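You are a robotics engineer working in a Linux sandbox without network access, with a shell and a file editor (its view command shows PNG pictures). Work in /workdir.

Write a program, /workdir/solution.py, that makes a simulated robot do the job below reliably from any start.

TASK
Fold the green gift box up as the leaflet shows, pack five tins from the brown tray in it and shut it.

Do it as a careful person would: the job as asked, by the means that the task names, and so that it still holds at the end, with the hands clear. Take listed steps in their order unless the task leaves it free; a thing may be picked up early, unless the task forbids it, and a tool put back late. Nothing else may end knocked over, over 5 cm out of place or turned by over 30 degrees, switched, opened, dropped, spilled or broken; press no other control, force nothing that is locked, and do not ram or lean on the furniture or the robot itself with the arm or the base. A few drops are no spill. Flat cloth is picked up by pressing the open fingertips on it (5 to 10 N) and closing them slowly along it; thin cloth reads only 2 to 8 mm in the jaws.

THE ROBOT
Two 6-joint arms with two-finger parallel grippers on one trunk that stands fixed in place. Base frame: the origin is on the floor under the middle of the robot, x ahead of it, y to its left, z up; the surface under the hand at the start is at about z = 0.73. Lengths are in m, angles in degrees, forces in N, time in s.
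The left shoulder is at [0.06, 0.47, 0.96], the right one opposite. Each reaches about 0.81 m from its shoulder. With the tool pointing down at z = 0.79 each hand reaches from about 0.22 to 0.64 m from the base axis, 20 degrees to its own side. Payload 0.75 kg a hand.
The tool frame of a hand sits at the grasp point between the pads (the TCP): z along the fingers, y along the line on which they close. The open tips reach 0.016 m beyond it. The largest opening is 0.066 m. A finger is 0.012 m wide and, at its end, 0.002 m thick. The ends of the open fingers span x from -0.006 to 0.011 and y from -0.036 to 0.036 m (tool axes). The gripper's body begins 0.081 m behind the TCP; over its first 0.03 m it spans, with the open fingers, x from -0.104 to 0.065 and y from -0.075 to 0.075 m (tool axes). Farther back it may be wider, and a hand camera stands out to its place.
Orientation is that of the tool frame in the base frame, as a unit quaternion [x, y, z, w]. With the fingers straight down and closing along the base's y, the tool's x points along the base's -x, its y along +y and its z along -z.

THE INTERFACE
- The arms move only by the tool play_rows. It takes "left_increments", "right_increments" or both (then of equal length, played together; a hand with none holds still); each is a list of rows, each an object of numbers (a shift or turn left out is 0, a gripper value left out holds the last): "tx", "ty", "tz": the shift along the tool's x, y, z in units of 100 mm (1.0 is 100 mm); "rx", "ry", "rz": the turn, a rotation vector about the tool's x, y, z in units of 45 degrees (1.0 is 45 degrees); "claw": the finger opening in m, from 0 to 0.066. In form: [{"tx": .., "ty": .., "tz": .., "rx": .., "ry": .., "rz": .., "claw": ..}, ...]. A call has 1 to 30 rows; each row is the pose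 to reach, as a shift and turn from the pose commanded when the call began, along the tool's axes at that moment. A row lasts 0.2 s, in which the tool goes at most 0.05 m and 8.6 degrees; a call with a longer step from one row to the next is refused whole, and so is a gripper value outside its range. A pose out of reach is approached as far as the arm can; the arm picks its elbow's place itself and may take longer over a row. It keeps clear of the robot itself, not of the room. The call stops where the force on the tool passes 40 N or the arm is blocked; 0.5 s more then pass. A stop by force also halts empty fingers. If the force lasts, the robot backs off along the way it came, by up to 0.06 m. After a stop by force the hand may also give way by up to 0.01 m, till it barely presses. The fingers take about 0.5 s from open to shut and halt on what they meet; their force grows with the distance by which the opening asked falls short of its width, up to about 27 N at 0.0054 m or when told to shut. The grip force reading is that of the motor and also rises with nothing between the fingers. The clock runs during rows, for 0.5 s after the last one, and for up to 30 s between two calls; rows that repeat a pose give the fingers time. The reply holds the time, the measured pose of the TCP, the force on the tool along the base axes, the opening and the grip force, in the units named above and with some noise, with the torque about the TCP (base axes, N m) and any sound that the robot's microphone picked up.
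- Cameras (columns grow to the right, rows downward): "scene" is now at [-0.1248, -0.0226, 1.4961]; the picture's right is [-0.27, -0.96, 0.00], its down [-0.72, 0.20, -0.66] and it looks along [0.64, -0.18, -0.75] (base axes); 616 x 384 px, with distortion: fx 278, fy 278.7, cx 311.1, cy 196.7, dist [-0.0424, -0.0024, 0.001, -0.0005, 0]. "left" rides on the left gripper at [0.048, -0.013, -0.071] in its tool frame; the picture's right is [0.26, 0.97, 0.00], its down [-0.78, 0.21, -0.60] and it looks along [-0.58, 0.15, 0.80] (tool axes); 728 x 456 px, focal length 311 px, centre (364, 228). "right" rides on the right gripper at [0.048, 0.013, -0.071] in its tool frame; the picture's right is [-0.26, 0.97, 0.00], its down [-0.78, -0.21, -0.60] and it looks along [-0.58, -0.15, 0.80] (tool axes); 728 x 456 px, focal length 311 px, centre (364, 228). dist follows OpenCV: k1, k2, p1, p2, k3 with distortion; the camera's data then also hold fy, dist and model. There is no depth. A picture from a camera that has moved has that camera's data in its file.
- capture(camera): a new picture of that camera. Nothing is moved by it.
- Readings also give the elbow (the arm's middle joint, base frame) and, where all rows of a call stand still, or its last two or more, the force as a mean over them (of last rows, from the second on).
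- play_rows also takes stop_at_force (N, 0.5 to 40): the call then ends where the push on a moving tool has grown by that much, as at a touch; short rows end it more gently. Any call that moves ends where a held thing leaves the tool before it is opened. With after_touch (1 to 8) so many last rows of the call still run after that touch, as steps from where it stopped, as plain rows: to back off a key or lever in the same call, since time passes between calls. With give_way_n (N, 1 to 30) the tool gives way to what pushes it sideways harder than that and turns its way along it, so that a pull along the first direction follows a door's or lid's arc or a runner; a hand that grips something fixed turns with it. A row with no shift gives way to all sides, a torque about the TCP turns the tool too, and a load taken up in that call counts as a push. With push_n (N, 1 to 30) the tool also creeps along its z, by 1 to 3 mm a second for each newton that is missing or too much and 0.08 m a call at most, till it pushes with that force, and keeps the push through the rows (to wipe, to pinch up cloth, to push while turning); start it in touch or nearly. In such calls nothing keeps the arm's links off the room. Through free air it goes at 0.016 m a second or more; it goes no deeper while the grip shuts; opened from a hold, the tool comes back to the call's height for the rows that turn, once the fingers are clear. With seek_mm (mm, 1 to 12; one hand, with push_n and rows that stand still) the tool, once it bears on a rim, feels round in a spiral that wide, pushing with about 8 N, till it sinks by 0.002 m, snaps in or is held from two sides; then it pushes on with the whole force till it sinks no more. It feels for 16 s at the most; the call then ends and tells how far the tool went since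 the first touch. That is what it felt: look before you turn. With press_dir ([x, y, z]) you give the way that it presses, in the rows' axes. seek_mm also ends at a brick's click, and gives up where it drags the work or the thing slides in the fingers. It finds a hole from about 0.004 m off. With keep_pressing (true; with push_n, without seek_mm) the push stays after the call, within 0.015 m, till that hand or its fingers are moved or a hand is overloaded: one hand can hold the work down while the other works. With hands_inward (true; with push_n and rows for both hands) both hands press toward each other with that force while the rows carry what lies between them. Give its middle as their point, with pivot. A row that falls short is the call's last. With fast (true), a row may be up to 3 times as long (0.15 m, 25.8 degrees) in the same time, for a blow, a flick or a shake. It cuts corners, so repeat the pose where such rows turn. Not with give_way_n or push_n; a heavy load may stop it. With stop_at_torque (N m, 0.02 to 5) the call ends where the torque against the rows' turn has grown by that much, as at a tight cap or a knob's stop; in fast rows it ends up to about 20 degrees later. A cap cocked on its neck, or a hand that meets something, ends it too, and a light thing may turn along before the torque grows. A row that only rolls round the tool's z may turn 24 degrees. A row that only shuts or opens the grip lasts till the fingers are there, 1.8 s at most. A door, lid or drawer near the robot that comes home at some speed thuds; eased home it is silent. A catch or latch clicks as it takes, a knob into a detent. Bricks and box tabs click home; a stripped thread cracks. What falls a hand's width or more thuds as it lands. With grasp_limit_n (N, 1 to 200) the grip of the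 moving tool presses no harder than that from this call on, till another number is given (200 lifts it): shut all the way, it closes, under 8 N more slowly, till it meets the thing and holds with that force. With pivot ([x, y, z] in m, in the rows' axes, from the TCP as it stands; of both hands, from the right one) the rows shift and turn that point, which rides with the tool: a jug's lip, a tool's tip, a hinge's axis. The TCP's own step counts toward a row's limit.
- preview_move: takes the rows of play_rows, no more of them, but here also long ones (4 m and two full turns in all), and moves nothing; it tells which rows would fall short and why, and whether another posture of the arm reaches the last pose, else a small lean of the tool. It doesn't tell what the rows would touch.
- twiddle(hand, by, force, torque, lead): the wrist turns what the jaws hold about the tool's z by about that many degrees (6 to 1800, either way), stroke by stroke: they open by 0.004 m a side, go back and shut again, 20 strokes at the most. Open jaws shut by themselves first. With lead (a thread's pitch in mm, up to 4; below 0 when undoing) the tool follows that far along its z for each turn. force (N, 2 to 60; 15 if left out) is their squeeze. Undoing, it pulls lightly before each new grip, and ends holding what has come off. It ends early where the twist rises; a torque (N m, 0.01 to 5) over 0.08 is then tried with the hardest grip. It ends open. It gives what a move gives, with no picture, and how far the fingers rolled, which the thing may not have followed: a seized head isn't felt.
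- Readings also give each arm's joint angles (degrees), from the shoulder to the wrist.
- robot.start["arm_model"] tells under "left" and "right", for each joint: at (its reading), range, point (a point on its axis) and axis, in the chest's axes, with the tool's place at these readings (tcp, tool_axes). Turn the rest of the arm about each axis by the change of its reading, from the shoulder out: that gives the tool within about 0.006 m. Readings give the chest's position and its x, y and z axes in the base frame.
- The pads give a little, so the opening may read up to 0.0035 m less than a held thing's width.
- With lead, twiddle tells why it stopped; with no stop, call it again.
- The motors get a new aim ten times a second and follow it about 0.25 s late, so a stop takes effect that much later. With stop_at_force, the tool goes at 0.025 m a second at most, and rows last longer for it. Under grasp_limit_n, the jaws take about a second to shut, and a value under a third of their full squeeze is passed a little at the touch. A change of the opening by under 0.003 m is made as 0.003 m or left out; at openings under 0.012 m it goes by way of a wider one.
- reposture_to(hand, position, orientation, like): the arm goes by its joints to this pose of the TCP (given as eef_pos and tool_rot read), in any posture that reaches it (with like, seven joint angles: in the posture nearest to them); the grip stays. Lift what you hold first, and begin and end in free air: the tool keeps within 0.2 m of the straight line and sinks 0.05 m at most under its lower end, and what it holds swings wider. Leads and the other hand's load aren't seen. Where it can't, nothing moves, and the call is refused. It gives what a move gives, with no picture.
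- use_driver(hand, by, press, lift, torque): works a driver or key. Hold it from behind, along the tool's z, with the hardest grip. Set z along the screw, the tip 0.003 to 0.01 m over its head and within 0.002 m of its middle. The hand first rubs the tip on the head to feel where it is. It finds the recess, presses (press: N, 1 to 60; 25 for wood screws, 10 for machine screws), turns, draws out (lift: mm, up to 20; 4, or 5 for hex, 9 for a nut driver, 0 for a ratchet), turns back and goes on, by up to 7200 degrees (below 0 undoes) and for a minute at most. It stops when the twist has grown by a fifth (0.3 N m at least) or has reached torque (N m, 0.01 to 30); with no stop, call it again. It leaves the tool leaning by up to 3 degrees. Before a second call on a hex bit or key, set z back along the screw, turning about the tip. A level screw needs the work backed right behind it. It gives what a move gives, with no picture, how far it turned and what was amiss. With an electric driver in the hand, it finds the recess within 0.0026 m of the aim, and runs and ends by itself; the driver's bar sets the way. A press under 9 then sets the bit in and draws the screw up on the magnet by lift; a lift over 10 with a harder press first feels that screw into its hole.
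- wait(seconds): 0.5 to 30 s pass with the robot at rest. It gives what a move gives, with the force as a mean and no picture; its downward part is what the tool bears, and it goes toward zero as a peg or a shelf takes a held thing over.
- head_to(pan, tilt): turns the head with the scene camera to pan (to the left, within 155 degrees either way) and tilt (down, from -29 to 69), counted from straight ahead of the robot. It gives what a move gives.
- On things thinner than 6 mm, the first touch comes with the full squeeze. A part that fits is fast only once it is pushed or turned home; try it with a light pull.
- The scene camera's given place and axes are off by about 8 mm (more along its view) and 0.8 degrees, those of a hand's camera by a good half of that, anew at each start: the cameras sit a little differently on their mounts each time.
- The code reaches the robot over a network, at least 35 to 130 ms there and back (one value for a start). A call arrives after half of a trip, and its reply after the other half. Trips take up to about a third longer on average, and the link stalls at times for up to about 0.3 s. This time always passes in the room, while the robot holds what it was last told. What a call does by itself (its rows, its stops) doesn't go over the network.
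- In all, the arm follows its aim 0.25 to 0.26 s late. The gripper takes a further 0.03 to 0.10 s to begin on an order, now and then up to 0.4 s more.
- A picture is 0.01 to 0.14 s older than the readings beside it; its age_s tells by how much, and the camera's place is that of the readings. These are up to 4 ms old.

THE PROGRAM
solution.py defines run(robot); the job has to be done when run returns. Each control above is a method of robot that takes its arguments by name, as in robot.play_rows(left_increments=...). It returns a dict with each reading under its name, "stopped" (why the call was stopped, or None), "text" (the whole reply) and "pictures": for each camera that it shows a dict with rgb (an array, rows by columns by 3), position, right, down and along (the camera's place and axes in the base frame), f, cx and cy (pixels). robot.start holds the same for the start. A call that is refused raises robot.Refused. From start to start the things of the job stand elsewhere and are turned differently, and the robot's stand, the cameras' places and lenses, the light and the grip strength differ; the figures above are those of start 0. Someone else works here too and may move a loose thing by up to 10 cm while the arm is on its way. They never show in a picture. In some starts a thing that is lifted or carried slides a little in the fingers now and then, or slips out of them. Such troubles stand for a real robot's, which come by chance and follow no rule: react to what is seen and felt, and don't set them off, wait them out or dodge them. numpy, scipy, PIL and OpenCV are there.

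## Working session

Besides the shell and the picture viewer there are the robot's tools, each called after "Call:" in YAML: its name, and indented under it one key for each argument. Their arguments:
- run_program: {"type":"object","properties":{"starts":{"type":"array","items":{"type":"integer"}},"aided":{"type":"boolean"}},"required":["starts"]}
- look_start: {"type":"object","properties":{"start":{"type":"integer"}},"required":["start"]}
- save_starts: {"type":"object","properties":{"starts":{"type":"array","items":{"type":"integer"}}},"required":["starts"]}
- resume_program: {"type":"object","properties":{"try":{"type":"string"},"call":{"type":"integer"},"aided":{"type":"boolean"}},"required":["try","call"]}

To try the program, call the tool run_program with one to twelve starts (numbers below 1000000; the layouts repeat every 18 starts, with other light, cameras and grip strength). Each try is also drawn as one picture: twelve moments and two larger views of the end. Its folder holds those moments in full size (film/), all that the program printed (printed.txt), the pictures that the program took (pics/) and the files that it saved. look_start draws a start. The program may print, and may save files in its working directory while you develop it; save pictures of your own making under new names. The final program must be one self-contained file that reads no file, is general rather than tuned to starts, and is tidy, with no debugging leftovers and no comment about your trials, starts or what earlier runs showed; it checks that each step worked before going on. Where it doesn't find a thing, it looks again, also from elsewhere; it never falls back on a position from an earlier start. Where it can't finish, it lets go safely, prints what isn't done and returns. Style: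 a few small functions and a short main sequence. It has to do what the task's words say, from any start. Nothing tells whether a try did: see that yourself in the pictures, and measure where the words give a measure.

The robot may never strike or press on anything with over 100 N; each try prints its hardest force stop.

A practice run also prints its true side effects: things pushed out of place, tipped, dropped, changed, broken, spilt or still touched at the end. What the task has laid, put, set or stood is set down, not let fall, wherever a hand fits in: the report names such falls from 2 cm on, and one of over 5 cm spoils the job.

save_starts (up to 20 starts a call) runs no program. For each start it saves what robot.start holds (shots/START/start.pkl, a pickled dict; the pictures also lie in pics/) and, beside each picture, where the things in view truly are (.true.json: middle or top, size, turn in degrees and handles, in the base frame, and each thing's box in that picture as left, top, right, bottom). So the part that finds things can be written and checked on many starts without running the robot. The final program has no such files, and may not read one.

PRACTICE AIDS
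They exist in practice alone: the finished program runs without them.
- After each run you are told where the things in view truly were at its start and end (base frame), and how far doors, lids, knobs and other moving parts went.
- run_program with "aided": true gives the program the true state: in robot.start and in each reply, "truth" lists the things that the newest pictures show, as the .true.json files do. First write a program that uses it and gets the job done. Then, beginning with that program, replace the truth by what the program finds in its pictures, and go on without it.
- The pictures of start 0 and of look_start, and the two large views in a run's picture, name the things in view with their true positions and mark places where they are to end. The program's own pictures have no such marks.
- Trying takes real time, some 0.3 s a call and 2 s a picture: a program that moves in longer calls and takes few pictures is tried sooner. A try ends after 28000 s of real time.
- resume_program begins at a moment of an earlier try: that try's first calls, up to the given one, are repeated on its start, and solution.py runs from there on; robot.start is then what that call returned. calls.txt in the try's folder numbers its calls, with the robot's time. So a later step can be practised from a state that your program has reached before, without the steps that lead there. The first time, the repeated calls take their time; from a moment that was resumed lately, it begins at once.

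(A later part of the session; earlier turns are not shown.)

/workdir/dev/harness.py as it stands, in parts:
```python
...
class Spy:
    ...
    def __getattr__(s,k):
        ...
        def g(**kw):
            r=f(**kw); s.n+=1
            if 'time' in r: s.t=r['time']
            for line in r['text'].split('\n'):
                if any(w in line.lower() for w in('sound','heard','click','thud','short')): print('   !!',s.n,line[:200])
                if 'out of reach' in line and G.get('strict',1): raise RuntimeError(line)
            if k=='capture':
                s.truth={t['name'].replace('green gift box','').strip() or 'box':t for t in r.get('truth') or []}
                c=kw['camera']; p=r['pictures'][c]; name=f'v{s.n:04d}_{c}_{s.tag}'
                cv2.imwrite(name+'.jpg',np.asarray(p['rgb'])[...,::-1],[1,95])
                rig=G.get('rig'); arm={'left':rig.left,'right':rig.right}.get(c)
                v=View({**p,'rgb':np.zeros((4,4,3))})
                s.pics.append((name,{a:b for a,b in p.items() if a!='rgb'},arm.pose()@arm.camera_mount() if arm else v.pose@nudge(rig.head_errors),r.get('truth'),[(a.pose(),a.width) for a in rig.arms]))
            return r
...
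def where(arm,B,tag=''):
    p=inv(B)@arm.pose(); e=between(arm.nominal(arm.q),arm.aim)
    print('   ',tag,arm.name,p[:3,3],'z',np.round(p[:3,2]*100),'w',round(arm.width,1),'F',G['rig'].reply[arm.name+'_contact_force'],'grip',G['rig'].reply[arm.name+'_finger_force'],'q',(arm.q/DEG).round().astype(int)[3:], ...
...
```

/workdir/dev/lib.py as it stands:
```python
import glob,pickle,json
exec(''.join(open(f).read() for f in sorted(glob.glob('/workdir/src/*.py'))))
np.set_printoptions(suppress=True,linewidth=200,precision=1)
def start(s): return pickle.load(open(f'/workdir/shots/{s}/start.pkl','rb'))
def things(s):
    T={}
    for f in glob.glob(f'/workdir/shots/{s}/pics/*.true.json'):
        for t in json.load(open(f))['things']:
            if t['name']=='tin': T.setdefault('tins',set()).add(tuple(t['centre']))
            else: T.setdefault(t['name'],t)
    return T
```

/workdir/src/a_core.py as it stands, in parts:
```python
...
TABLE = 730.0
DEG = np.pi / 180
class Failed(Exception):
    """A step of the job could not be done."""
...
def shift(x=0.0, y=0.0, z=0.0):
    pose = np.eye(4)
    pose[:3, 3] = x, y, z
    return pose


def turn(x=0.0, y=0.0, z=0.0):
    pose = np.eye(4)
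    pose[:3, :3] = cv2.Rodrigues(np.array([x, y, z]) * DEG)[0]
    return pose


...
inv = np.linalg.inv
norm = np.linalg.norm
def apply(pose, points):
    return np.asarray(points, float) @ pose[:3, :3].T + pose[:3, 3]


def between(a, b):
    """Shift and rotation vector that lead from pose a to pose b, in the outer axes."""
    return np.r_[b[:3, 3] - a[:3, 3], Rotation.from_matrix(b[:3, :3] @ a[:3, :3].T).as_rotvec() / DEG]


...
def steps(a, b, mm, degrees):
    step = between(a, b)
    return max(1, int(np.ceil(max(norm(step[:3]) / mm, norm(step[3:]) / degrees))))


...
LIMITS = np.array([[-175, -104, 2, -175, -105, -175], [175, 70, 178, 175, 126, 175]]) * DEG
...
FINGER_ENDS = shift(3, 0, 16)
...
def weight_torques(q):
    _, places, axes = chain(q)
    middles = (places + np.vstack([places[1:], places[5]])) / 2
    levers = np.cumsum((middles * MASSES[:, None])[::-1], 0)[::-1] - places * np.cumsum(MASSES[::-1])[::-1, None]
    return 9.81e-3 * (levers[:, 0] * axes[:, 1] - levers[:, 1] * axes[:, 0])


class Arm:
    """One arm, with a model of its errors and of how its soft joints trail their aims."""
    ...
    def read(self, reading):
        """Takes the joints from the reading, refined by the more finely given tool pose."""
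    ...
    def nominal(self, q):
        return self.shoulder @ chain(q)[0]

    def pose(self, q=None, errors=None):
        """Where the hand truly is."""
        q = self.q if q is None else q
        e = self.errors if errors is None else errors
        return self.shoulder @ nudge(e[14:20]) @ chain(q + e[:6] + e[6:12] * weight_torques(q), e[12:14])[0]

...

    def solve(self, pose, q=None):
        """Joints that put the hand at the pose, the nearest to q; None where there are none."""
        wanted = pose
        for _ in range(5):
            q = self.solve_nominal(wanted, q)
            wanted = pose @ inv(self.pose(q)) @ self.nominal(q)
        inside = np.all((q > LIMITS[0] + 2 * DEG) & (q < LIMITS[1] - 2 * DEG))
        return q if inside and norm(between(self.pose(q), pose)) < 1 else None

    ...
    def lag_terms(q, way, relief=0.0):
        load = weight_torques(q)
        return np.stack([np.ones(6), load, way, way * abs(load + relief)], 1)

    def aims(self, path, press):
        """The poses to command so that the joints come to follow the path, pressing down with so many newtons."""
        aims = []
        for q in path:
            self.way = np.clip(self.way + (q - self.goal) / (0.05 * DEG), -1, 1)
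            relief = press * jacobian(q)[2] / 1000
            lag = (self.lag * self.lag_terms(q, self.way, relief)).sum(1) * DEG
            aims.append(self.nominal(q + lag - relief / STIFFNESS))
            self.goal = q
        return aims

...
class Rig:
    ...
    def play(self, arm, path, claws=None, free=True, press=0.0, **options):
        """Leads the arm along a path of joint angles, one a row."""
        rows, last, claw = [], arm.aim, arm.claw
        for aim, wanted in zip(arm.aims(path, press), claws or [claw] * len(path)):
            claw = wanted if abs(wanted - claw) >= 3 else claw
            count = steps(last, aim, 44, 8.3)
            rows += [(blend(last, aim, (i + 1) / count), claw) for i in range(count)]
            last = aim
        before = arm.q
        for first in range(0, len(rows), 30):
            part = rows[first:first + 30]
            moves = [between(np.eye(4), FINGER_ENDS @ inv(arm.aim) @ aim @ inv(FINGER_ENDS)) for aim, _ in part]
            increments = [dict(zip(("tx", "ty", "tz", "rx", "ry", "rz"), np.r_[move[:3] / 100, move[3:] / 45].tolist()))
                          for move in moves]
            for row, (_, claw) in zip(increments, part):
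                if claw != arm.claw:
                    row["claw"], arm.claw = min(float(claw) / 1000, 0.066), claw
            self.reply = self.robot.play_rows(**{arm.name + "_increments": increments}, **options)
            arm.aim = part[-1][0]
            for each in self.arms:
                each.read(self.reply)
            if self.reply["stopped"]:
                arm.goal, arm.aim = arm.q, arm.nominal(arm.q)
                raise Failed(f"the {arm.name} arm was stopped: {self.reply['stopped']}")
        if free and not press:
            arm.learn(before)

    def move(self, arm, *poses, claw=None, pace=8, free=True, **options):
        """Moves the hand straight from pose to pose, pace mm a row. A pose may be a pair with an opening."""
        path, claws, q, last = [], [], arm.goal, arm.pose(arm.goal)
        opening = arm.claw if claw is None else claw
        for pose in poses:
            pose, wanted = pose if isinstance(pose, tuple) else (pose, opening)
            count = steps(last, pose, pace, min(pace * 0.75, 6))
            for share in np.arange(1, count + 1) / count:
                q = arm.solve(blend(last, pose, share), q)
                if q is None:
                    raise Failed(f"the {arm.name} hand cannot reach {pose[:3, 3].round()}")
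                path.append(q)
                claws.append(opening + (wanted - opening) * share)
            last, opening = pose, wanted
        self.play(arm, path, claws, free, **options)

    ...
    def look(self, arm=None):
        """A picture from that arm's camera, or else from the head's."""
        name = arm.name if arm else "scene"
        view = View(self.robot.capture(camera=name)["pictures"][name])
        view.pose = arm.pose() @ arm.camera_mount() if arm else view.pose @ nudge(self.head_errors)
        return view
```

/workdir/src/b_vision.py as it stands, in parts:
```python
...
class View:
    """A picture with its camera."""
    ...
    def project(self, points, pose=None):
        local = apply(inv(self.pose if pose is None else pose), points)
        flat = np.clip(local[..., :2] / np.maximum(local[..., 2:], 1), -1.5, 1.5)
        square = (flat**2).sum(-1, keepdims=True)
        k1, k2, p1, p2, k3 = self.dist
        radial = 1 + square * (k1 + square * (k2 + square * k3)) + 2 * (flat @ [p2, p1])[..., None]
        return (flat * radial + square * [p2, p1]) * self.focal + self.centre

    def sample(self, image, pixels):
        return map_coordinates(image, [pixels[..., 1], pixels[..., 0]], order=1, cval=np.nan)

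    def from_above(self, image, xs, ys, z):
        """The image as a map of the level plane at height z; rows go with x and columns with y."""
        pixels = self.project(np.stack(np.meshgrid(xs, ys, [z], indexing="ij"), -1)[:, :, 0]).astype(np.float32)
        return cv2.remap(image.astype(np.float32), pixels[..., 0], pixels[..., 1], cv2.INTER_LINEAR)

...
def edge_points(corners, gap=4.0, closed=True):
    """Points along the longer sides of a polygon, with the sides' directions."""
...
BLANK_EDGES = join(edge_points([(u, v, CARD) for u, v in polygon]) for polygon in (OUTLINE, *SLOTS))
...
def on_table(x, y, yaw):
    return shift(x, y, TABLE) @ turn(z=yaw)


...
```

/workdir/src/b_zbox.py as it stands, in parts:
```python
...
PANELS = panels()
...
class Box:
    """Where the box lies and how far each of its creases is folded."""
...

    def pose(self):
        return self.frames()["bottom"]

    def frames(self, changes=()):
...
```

View /workdir/tmp/a.jpg

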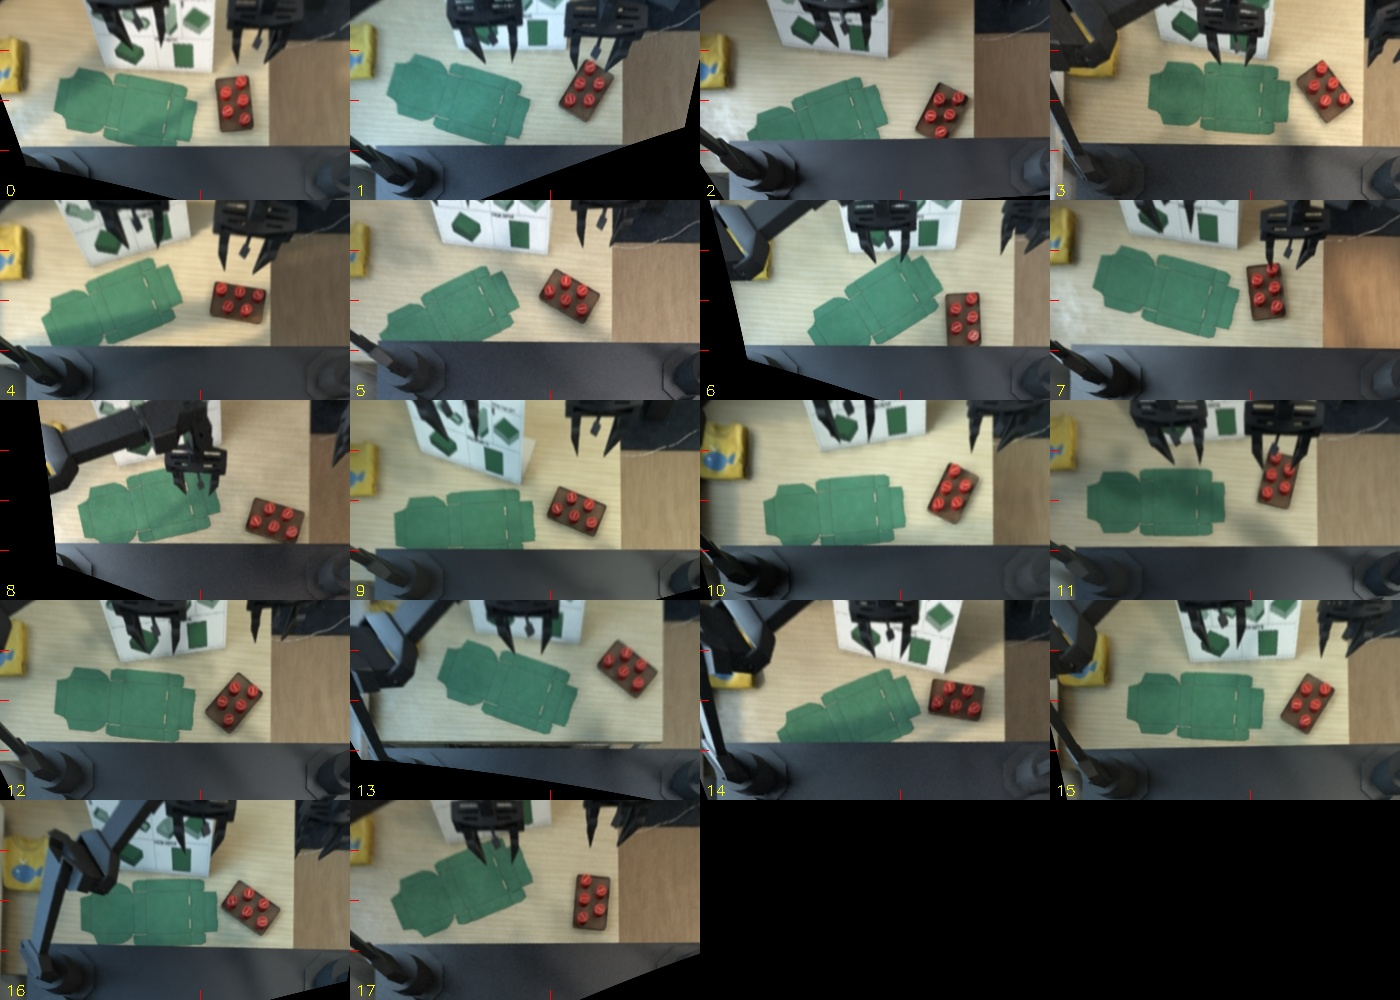

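```bash
cd /workdir && git init -q . 2>/dev/null; mkdir -p old && cp -r src old/src1 && mv src/b_zbox.py src/c_box.py && mv src/c_setup.py src/f_setup.py && cat > src/d_room.py <<'E'
# ---------------------------------------------------------------- the room

def gap_to_block(points, frame, low, high):
    local = apply(inv(frame), points)
    outside = np.maximum(low - local, local - high)
    return norm(outside.clip(0), axis=-1) + outside.max(-1).clip(None, 0)


def grid(*axes):
    return np.stack(np.meshgrid(*axes, indexing="ij"), -1).reshape(-1, len(axes))


class Room:
    """What hands and box have to keep clear of: the robot's plate, the leaflet and the low things on the table."""

    CELL = 4.0
    XS, YS = np.arange(100, 900, CELL), np.arange(-700, 900, CELL)

    def __init__(self, view, box):
        warmth = np.log((view.rgb[..., 0] + 8) / (view.rgb[..., 2] + 8))
        around = view.project(apply(box.pose(), BLANK_EDGES[0] * [1.15, 1.08, 0]))
        lit = view.sample(view.rgb[..., 0], around)
        wood = np.nanmedian(view.sample(warmth, around)[lit > 0.6 * np.nanmax(lit)])
        white = np.clip((wood - warmth) / 0.15, 0, 1) * (view.rgb[..., 1] > 0.45 * np.nanmax(lit))
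        self.leaflet = self.find_leaflet(view, white * (1 - view.green))
        things = (view.from_above(warmth - wood, self.XS, self.YS, TABLE + 10) > 0.22).astype(np.uint8)
        things = cv2.morphologyEx(things, cv2.MORPH_OPEN, np.ones((5, 5)))
        self.free = cv2.distanceTransform(1 - things, cv2.DIST_L2, 5) * self.CELL

    @staticmethod
    def find_leaflet(view, white):
        """The frame of the leaflet's sheet, at the middle of its foot: where white lies within its rim alone."""
        def rim(inset):
            half = 210 - inset
            corners = [(0, half, 150), (0, half, inset), (0, -half, inset), (0, -half, 150)]
            return apply(turn(y=27), edge_points(corners, 20, closed=False)[0])

        best = np.array([620.0, 150, 0])
        for step, count, inset in ((16, 20, 22), (4, 6, 9)):
            steps_ = np.arange(-count, count + 1)
            places = best + grid(steps_ * step * 0.75, steps_ * step * 1.5, steps_[::2] * step / 8)
            inner, outer = (np.nan_to_num(view.sample(white, view.project(spread(places, rim(inset * way))))).mean(1)
                            for way in (1, -1))
            best = places[np.argsort(outer - inner)[:10]].mean(0)
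        return on_table(*best) @ turn(y=27)

    def gap(self, points):
        cells = np.rint((points[..., :2] - [self.XS[0], self.YS[0]]) / self.CELL).astype(int)
        cells = cells.clip(0, np.array(self.free.shape) - 1)
        things = np.maximum(self.free[cells[..., 0], cells[..., 1]] - 4, points[..., 2] - TABLE - 35)
        plate = gap_to_block(points, np.eye(4), (-400, -700, 800), (166, 700, 835))
        return np.min([things, plate, gap_to_block(points, self.leaflet, (-3, -213, -50), (60, 213, 300))], 0)


def spread(places, points):
    """The points as they lie for each of the places on the table."""
    return apply_all(on_tables(places), points)


E
python3 - <<'E'
s=open('/workdir/src/a_core.py').read()
s=s.replace("""    return np.asarray(points, float) @ pose[:3, :3].T + pose[:3, 3]
""","""    moved = np.asarray(points, float) @ np.swapaxes(pose[..., :3, :3], -1, -2)
    return moved + (pose[:3, 3] if pose.ndim == 2 else pose[..., None, :3, 3])
""")
open('/workdir/src/a_core.py','w').write(s)
s=open('/workdir/src/b_vision.py').read()
s=s.replace("""    return shift(x, y, TABLE) @ turn(z=yaw)
""","""    \"\"\"The pose, or poses, of something that lies on the table.\"\"\"
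    c, s = np.cos(yaw * DEG), np.sin(yaw * DEG)
    cells = np.broadcast_arrays(c, -s, 0, x, s, c, 0, y, 0, 0, 1, TABLE, 0, 0, 0, 1)
    return np.stack(cells, -1).reshape(*np.shape(yaw), 4, 4)
""")
open('/workdir/src/b_vision.py','w').write(s)
s=open('/workdir/src/d_room.py').read()
s=s[:s.index("def spread(")].replace("spread(places, rim(inset * way))","apply(on_table(*places.T), rim(inset * way))")
open('/workdir/src/d_room.py','w').write(s)
E
cat > tmp/t.py <<'E'
exec(open('/workdir/dev/lib.py').read())
import time
ims=[];R={}
for s in range(18):
    v=View(start(s)['pictures']['scene']); T=things(s); b=T['green gift box']; box=Box([b['centre'][0]*1000,b['centre'][1]*1000,b['yaw']])
    t=time.time(); room=Room(v,box); R[s]=(room.__dict__,box.state); print(s,room.leaflet[:2,3],round(np.arctan2(-room.leaflet[0,1],room.leaflet[1,1])/DEG),round(time.time()-t,1),end='; ')
    xs,ys=np.arange(800,0,-4.),np.arange(800,-600,-4.)
    im=v.from_above(v.rgb,xs,ys,730).astype(np.uint8).copy()
    g=room.gap(grid(xs,ys,[731.])).reshape(len(xs),len(ys))
    cv2.drawContours(im,cv2.findContours((g<0).astype(np.uint8),1,1)[0],-1,(0,0,255))
    cv2.putText(im,str(s),(5,195),0,0.5,(255,255,0)); ims.append(im)
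pickle.dump(R,open('/workdir/tmp/rooms.pkl','wb'))
ims+= [ims[0]*0]*2
cv2.imwrite('/workdir/tmp/a.jpg',np.vstack([np.hstack(ims[i:i+4]) for i in range(0,20,4)])[...,::-1])
E
python3 tmp/t.py
```

```text
0 [524.9 166.8] -2 0.5; 1 [601.7 155.4] 0 0.4; 2 [596.9 259.8] -7 0.4; 3 [592.7 137.4] -9 0.4; 4 [591.5 242.4] 17 0.4; 5 [602.6 220.2] -6 0.3; 6 [597.2  -6. ] 3 0.4; 7 [631.7 264. ] -7 0.4; 8 [838.4 120. ] 21 0.4; 9 [521.6 313.2] -18 0.5; 10 [623.9 109.2] 10 0.5; 11 [804.8 198.6] -18 0.4; 12 [580.4 111. ] 9 0.5; 13 [648.5  91.8] -6 0.5; 14 [560.9  31.8] -13 0.5; 15 [557.9  33. ] 3 0.4; 16 [511.1 177. ] -6 0.4; 17 [663.2 207. ] 11 0.4; 
```

View /workdir/tmp/a.jpg

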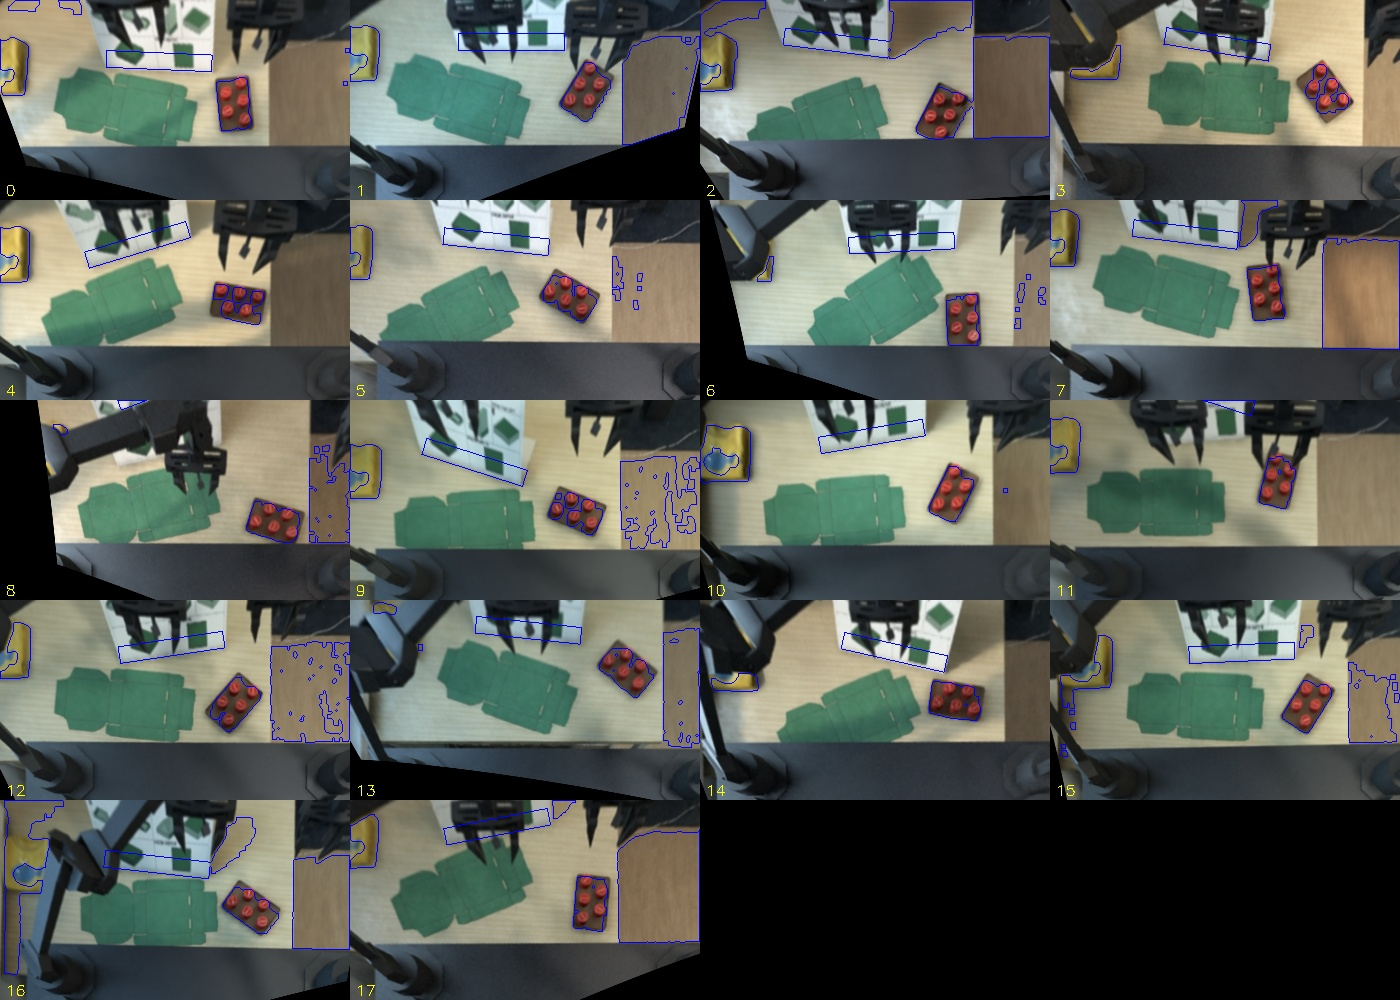

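```bash
cd /workdir && cat > src/d_room.py <<'E'
# ---------------------------------------------------------------- the room

def gap_to_block(points, frame, low, high):
    local = apply(inv(frame), points)
    outside = np.maximum(low - local, local - high)
    return norm(outside.clip(0), axis=-1) + outside.max(-1).clip(None, 0)


def grid(*axes):
    return np.stack(np.meshgrid(*axes, indexing="ij"), -1).reshape(-1, len(axes))


def find_rim(view, mask, rim, guess, span):
    """The place on the table at which the mask holds just inside a rim and not outside it, and how well."""
    place, span, even = np.array(guess, float), np.array(span, float), np.linspace(-1, 1, 31)
    for inset in (20, 8):
        places = place + grid(even, even, even) * span
        inner, outer = (np.nan_to_num(view.sample(mask, view.project(apply(on_table(*places.T), rim(each))))).mean(1)
                        for each in (inset, -inset))
        order = np.argsort(outer - inner)[:20]
        place = places[order][abs(places[order, 2] - places[order[0], 2]) < 20].mean(0)
        span = np.array([30, 40, 15])
    return on_table(*place), (inner - outer).max()


def leaflet_rim(inset):
    corners = [(0, y * (210 - inset), z) for y, z in ((1, 200), (1, inset), (-1, inset), (-1, 200))]
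    return apply(turn(y=27), edge_points(corners, 20, closed=False)[0])


def tray_rim(inset):
    corners = [(x * (67.5 - inset), y * (105 - inset), 14) for x, y in ((1, 1), (1, -1), (-1, -1), (-1, 1))]
    return edge_points(corners, 15)[0]


class Room:
    """What hands and box have to keep clear of: the robot's plate, the leaflet, the tray and other low things."""

    CELL = 4.0
    XS, YS = np.arange(100, 900, CELL), np.arange(-700, 900, CELL)

    def __init__(self, view, box):
        around = view.project(apply(box.pose(), BLANK_EDGES[0] * [1.15, 1.08, 0]))
        wood = np.log(8 + np.array([view.sample(view.rgb[..., i], around) for i in range(3)]))
        wood = np.median(wood[:, wood[0] > np.nanmax(wood[0]) - 0.5], 1)
        r, g, b = (np.log(8 + view.rgb) - wood).transpose(2, 0, 1)
        white = np.clip((b - r) / 0.15, 0, 1) * (g > -0.6) * (1 - view.green)
        foot, self.leaflet_seen = find_rim(view, white, leaflet_rim, (620, 150, 0), (220, 400, 40))
        self.leaflet = foot @ turn(y=27)
        red = np.argwhere(view.from_above(r - g, self.XS[:140], self.YS, TABLE + 30) > 0.6)
        middle = np.median(red, 0) * self.CELL + [self.XS[0], self.YS[0]] if len(red) else (400, -200)
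        self.tray, self.tray_seen = find_rim(view, np.clip(-g / 0.7, 0, 1) * (r > g), tray_rim, (*middle, 0), (50, 50, 90))
        things = (view.from_above(r - b, self.XS, self.YS, TABLE + 20) > 0.5).astype(np.uint8)
        things = cv2.morphologyEx(things, cv2.MORPH_OPEN, np.ones((5, 5)))
        self.free = cv2.distanceTransform(1 - things, cv2.DIST_L2, 5) * self.CELL

    def gap(self, points):
        cells = np.rint((points[..., :2] - [self.XS[0], self.YS[0]]) / self.CELL).astype(int)
        cells = cells.clip(0, np.array(self.free.shape) - 1)
        return np.min([np.maximum(self.free[cells[..., 0], cells[..., 1]] - 2, points[..., 2] - TABLE - 33),
                       gap_to_block(points, np.eye(4), (-400, -700, 800), (164, 700, 835)),
                       gap_to_block(points, self.tray, (-68, -105, -50), (68, 105, 15)),
                       gap_to_block(points, self.leaflet, (0, -213, -50), (80, 213, 300))], 0)


# ---------------------------------------------------------------- planning

# Balls that fill a hand above its fingers: middle and radius.
BALLS = np.array([(-6, -63, -109, 16), (-6, 63, -109, 16), (-6, -35, -112, 19), (-6, 35, -112, 19), (-4, 0, -135, 34),
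                  (-50, 0, -128, 22), (-84, 0, -126, 28), (45, 0, -98, 22), (0, 0, -175, 34), (0, 0, -60, 20)])
ROOMY = 10.0


def balls(arm, q, poses):
    """Middles and radii of the balls that fill hand and forearm."""
    out, up = 59.55 * np.cos(q[..., 1]) + 300 * np.sin(q[..., 1]), 300 * np.cos(q[..., 1]) - 59.55 * np.sin(q[..., 1])
    elbow = np.stack([out * np.cos(q[..., 0]), out * np.sin(q[..., 0]), up], -1)[..., None, :] + arm.shoulder[:3, 3]
    forearm = elbow + np.linspace(0, 1, 6)[:, None] * (apply(poses, [(0, 0, -216)]) - elbow)
    return np.concatenate([apply(poses, BALLS[:, :3]), forearm], -2), np.r_[BALLS[:, 3], np.full(6, 36)]


def leeway(rig, arm, poses):
    """How much room arm and hand have along each series of poses, for both ways of bending the wrist.

    Counts mm of clearance or reach and degrees to a joint's limit alike. Gives the first joint angles too.
    """
    q, slack = arm.postures(poses)
    q = np.unwrap(q, axis=-2)
    middles, radii = balls(arm, q[0], poses)
    clear = np.minimum((rig.room.gap(middles) - radii).min(-1), slack - 5)
    limit = np.minimum(q - LIMITS[0], LIMITS[1] - q).min(-1) / DEG - 12
    return np.minimum(np.minimum(limit, abs(q[..., 4]) / DEG - 15), clear).min(-1), q[..., 0, :]


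def choose(rig, arm, ways):
    """Of several ways, each a list of poses on the box, the first of the roomiest, and the joints that begin it."""
    room, first = leeway(rig, arm, rig.box.pose() @ np.array(list(ways.values())))
    score = room.clip(None, 2 * ROOMY) + room.clip(None, ROOMY) * 3 - np.linspace(0, 6, len(ways))
    best = np.unravel_index((score - abs(first - arm.q).max(-1)).argmax(), score.shape)
    if room[best] < -8:
        raise Failed(f"the {arm.name} hand has no room")
    return list(ways)[best[1]], first[best]


def best_place(rig, tasks):
    """The nearest place for the box at which each task, an arm and its ways, has room; None if it has already."""
    def room_at(places):
        frames = on_table(*places.T)[:, None, None]
        return np.min([leeway(rig, arm, frames @ np.array(list(ways.values())))[0].max((0, 2)) for arm, ways in tasks], 0)

    here = rig.box.place()
    room = room_at(here[None])[0]
    if room > 0.6 * ROOMY:
        return None
    outline = apply(inv(rig.box.pose()), rig.box.points())
    best = np.array([380.0, 200, 0])
    for span, counts in (((100, 160, 36), (11, 11, 7)), ((15, 24, 9), (7, 7, 7))):
        places = best + grid(*(np.linspace(-1, 1, count) for count in counts)) * span
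        clear = np.min([rig.room.gap(apply(on_table(*(places + share * (here - places)).T), outline)).min(1) + share * 16
                        for share in (0, 0.5)], 0) - 6
        places, clear = places[clear >= min(0, clear.max())], clear[clear >= min(0, clear.max())]
        rooms = np.minimum(room_at(places), clear)
        index = (rooms.clip(None, 1.5 * ROOMY) - norm((places - here) * [1, 1, 2], axis=1) / 40).argmax()
        best = places[index]
    return best if rooms[index] > room + 3 else None


def path_clearance(rig, arm, path):
    """The least gap at each point of a path of joint angles, to room, table, box and the other arm."""
    def filled(arm, path):
        poses = np.array([arm.pose(q) for q in path])
        middles, radii = balls(arm, np.array(path), poses)
        fingers = apply(poses, [(0, side * (arm.width / 2 + up / 5), -up) for side in (1, -1) for up in (8, 45)])
        return np.concatenate([middles, fingers], 1), np.r_[radii, 8, 18, 8, 18]

    other = rig.arms[arm.side > 0]
    (middles, radii), (others, sizes) = filled(arm, path), filled(other, [other.q])
    apart = (norm(middles[:, :, None] - others[0], axis=-1) - sizes).min(-1)
    return (np.min([rig.room.gap(middles), rig.box.gap(middles), middles[..., 2] - TABLE, apart], 0) - radii).min(1)


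def travel(rig, arm, pose, near=None, claw=None):
    """Takes the hand through free air to the pose, by way of higher places if something is in the way."""
    goal = arm.solve(pose, near)
    if goal is None:
        raise Failed(f"the {arm.name} hand cannot reach {pose[:3, 3].round()}")

    def route(lift, aside):
        change = np.array([aside * arm.side, -lift, 0, 0, 0, 0]) * DEG
        stops = [arm.q, arm.q + change, goal + change, goal] if change.any() else [arm.q, goal]
        return np.vstack([np.linspace(a, b, 1 + max(steps(arm.pose(a), arm.pose(b), 35, 7), int(abs(a - b).max() / DEG / 7)))[1:]
                          for a, b in zip(stops, stops[1:])])

    enough = min(25, path_clearance(rig, arm, [arm.q, goal]).min() - 2)
    best = (-np.inf, None)
    for detour in ((0, 0), (8, 0), (18, 0), (15, 20), (32, 0), (30, 45), (15, -20)):
        path = route(*detour)
        best = max(best, (path_clearance(rig, arm, path).min(), path), key=lambda each: each[0])
        if best[0] >= enough:
            break
    rig.play(arm, [*best[1], goal], [arm.claw if claw is None else claw] * (len(best[1]) + 1))


E
python3 - <<'E'
s=open('/workdir/src/a_core.py').read()
a=s.index("    def solve(self, pose, q=None):"); b=s.index("    @staticmethod\n    def lag_terms")
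s=s[:a]+'''    def solve(self, pose, near=None):
        """Joints that put the hand at the pose, with the wrist bent as it is at near; None where there are none."""
        q = self.solve_nominal(pose, near)
        wanted = pose
        for _ in range(4):
            true = self.solve_nominal(wanted, q)
            q = true - self.errors[:6] - self.errors[6:12] * weight_torques(q)
            wanted = pose @ inv(self.pose(q)) @ self.nominal(true)
        inside = np.all((q > LIMITS[0] + 2 * DEG) & (q < LIMITS[1] - 2 * DEG))
        return q if inside and norm(between(self.pose(q), pose)) < 1 else None

    def solve_nominal(self, pose, near):
        return min(self.postures(pose)[0], key=lambda q: abs(q[3] - (0 if near is None else near[3])))

    def postures(self, poses):
        """The joints of a faultless arm for the poses, for both ways of bending the wrist, and the reach to spare."""
        local = inv(self.shoulder) @ poses @ inv(FINGER_ENDS)
        x, y, z = np.moveaxis(local[..., :3, 3] - 200 * local[..., :3, 2], -1, 0)
        upper, crook = np.hypot(59.55, 300), np.arctan2(59.55, 300)
        far = np.sqrt(x * x + y * y + z * z)
        span = far.clip(50, 600)
        waist = np.arctan2(y, x)
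        shoulder = np.arctan2(np.hypot(x, y), z) - np.arccos((upper**2 + span**2 - 300**2) / (2 * upper * span)) - crook
        elbow = np.arccos((span**2 - upper**2 - 300**2) / (600 * upper)) + crook
        rot = np.moveaxis(local, (-2, -1), (0, 1))
        out, across = np.cos(waist) * rot[0] + np.sin(waist) * rot[1], np.cos(waist) * rot[1] - np.sin(waist) * rot[0]
        c, s = np.cos(shoulder + elbow), np.sin(shoulder + elbow)
        down, along = c * out - s * rot[2], s * out + c * rot[2]
        return np.array([np.stack([waist, shoulder, elbow, np.arctan2(way * across[2], way * down[2]),
                                   way * np.arccos(along[2].clip(-1, 1)), np.arctan2(way * along[1], -way * along[0])], -1)
                         for way in (1, -1)]), 600 - far

'''+s[b:]
s=s.replace("""            if self.reply["stopped"]:
                arm.goal, arm.aim = arm.q, arm.nominal(arm.q)
                raise Failed(f"the {arm.name} arm was stopped: {self.reply['stopped']}")""","""            if self.reply["stopped"] or "out of reach" in self.reply["text"]:
                arm.goal, arm.aim = arm.q, arm.nominal(arm.q)
                raise Failed(f"the {arm.name} arm was stopped: {self.reply['stopped'] or 'out of reach'}")""")
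s=s.replace("""            lag = (self.lag * self.lag_terms(q, self.way, relief)).sum(1) * DEG
""","""            way = self.way * np.where(self.way * relief > 1, 0.3, 1)
            lag = (self.lag * self.lag_terms(q, way, relief)).sum(1) * DEG
""")
open('/workdir/src/a_core.py','w').write(s)
s=open('/workdir/src/c_box.py').read()
s=s.replace('''    def pose(self):
        return self.frames()["bottom"]
''','''    def place(self):
        return np.array([self.state[name] for name in ("x", "y", "yaw")])

    def pose(self):
        return on_table(*self.place())

    def points(self):
        return np.vstack([apply(frame, edge_points(PANELS[name][1], 20)[0].tolist() + PANELS[name][1].tolist())
                          for name, frame in self.frames().items()])

    def gap(self, points):
        return np.min([gap_to_block(points, frame, PANELS[name][1].min(0) - 1.5, PANELS[name][1].max(0) + 1.5)
                       for name, frame in self.frames().items()], 0)
''')
open('/workdir/src/c_box.py','w').write(s)
E
python3 tmp/t.py; cp tmp/a.jpg tmp/b.jpg; cat > tmp/t2.py <<'E'
exec(open('/workdir/dev/lib.py').read())
P=pickle.load(open('/workdir/runs/021_start15/pics.pkl','rb'))
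ims=[]
st=start(15); arms=Arm('left',st),Arm('right',st)
for name,cam,pose,T,hands in P:
    if name[:5] in('v0092','v0093','v0141','v0191'):
        im=cv2.imread(f'/workdir/runs/021_start15/{name}.jpg'); v=View({**cam,'rgb':im}); v.pose=pose
        i=int('left' in name); H=hands[i][0]; m,r=balls(arms[i],arms[i].solve_nominal(H,None)[None],H[None])
        im=(255*(im/255.)**0.6).astype(np.uint8)
        for c,rr in zip(m[0],r):
            z=apply(inv(pose),c)[2]
            if z>50: cv2.circle(im,tuple(v.project(c).round().astype(int)),int(311*rr/z),(0,0,255))
        ims.append(im[::-1,::-1])
cv2.imwrite('/workdir/tmp/a.jpg',np.vstack([np.hstack(ims[:2]),np.hstack(ims[2:4])]))
E
python3 tmp/t2.py
```

```text
0 [525.4 166.3] -2 1.6; 1 [602.2 154.4] 1 1.5; 2 [597.7 260.8] -7 1.5; 3 [594.2 138.7] -9 1.6; 4 [591.5 240.9] 17 1.5; 5 [603.  219.7] -6 1.4; 6 [598.2  -6. ] 3 1.4; 7 [629.9 262.9] -7 1.4; 8 [803.7 205.5] 21 1.5; 9 [523.4 315.4] -18 1.5; 10 [625.7 110. ] 10 1.8; 11 [745.3 180.5] 15 1.6; 12 [577.5 110.4] 8 1.6; 13 [648.3  93.1] -6 1.9; 14 [562.7  31.7] -13 1.6; 15 [558.1  32.7] 2 1.6; 16 [513.2 175.5] -6 1.5; 17 [666.  207.7] 11 1.6; 
```

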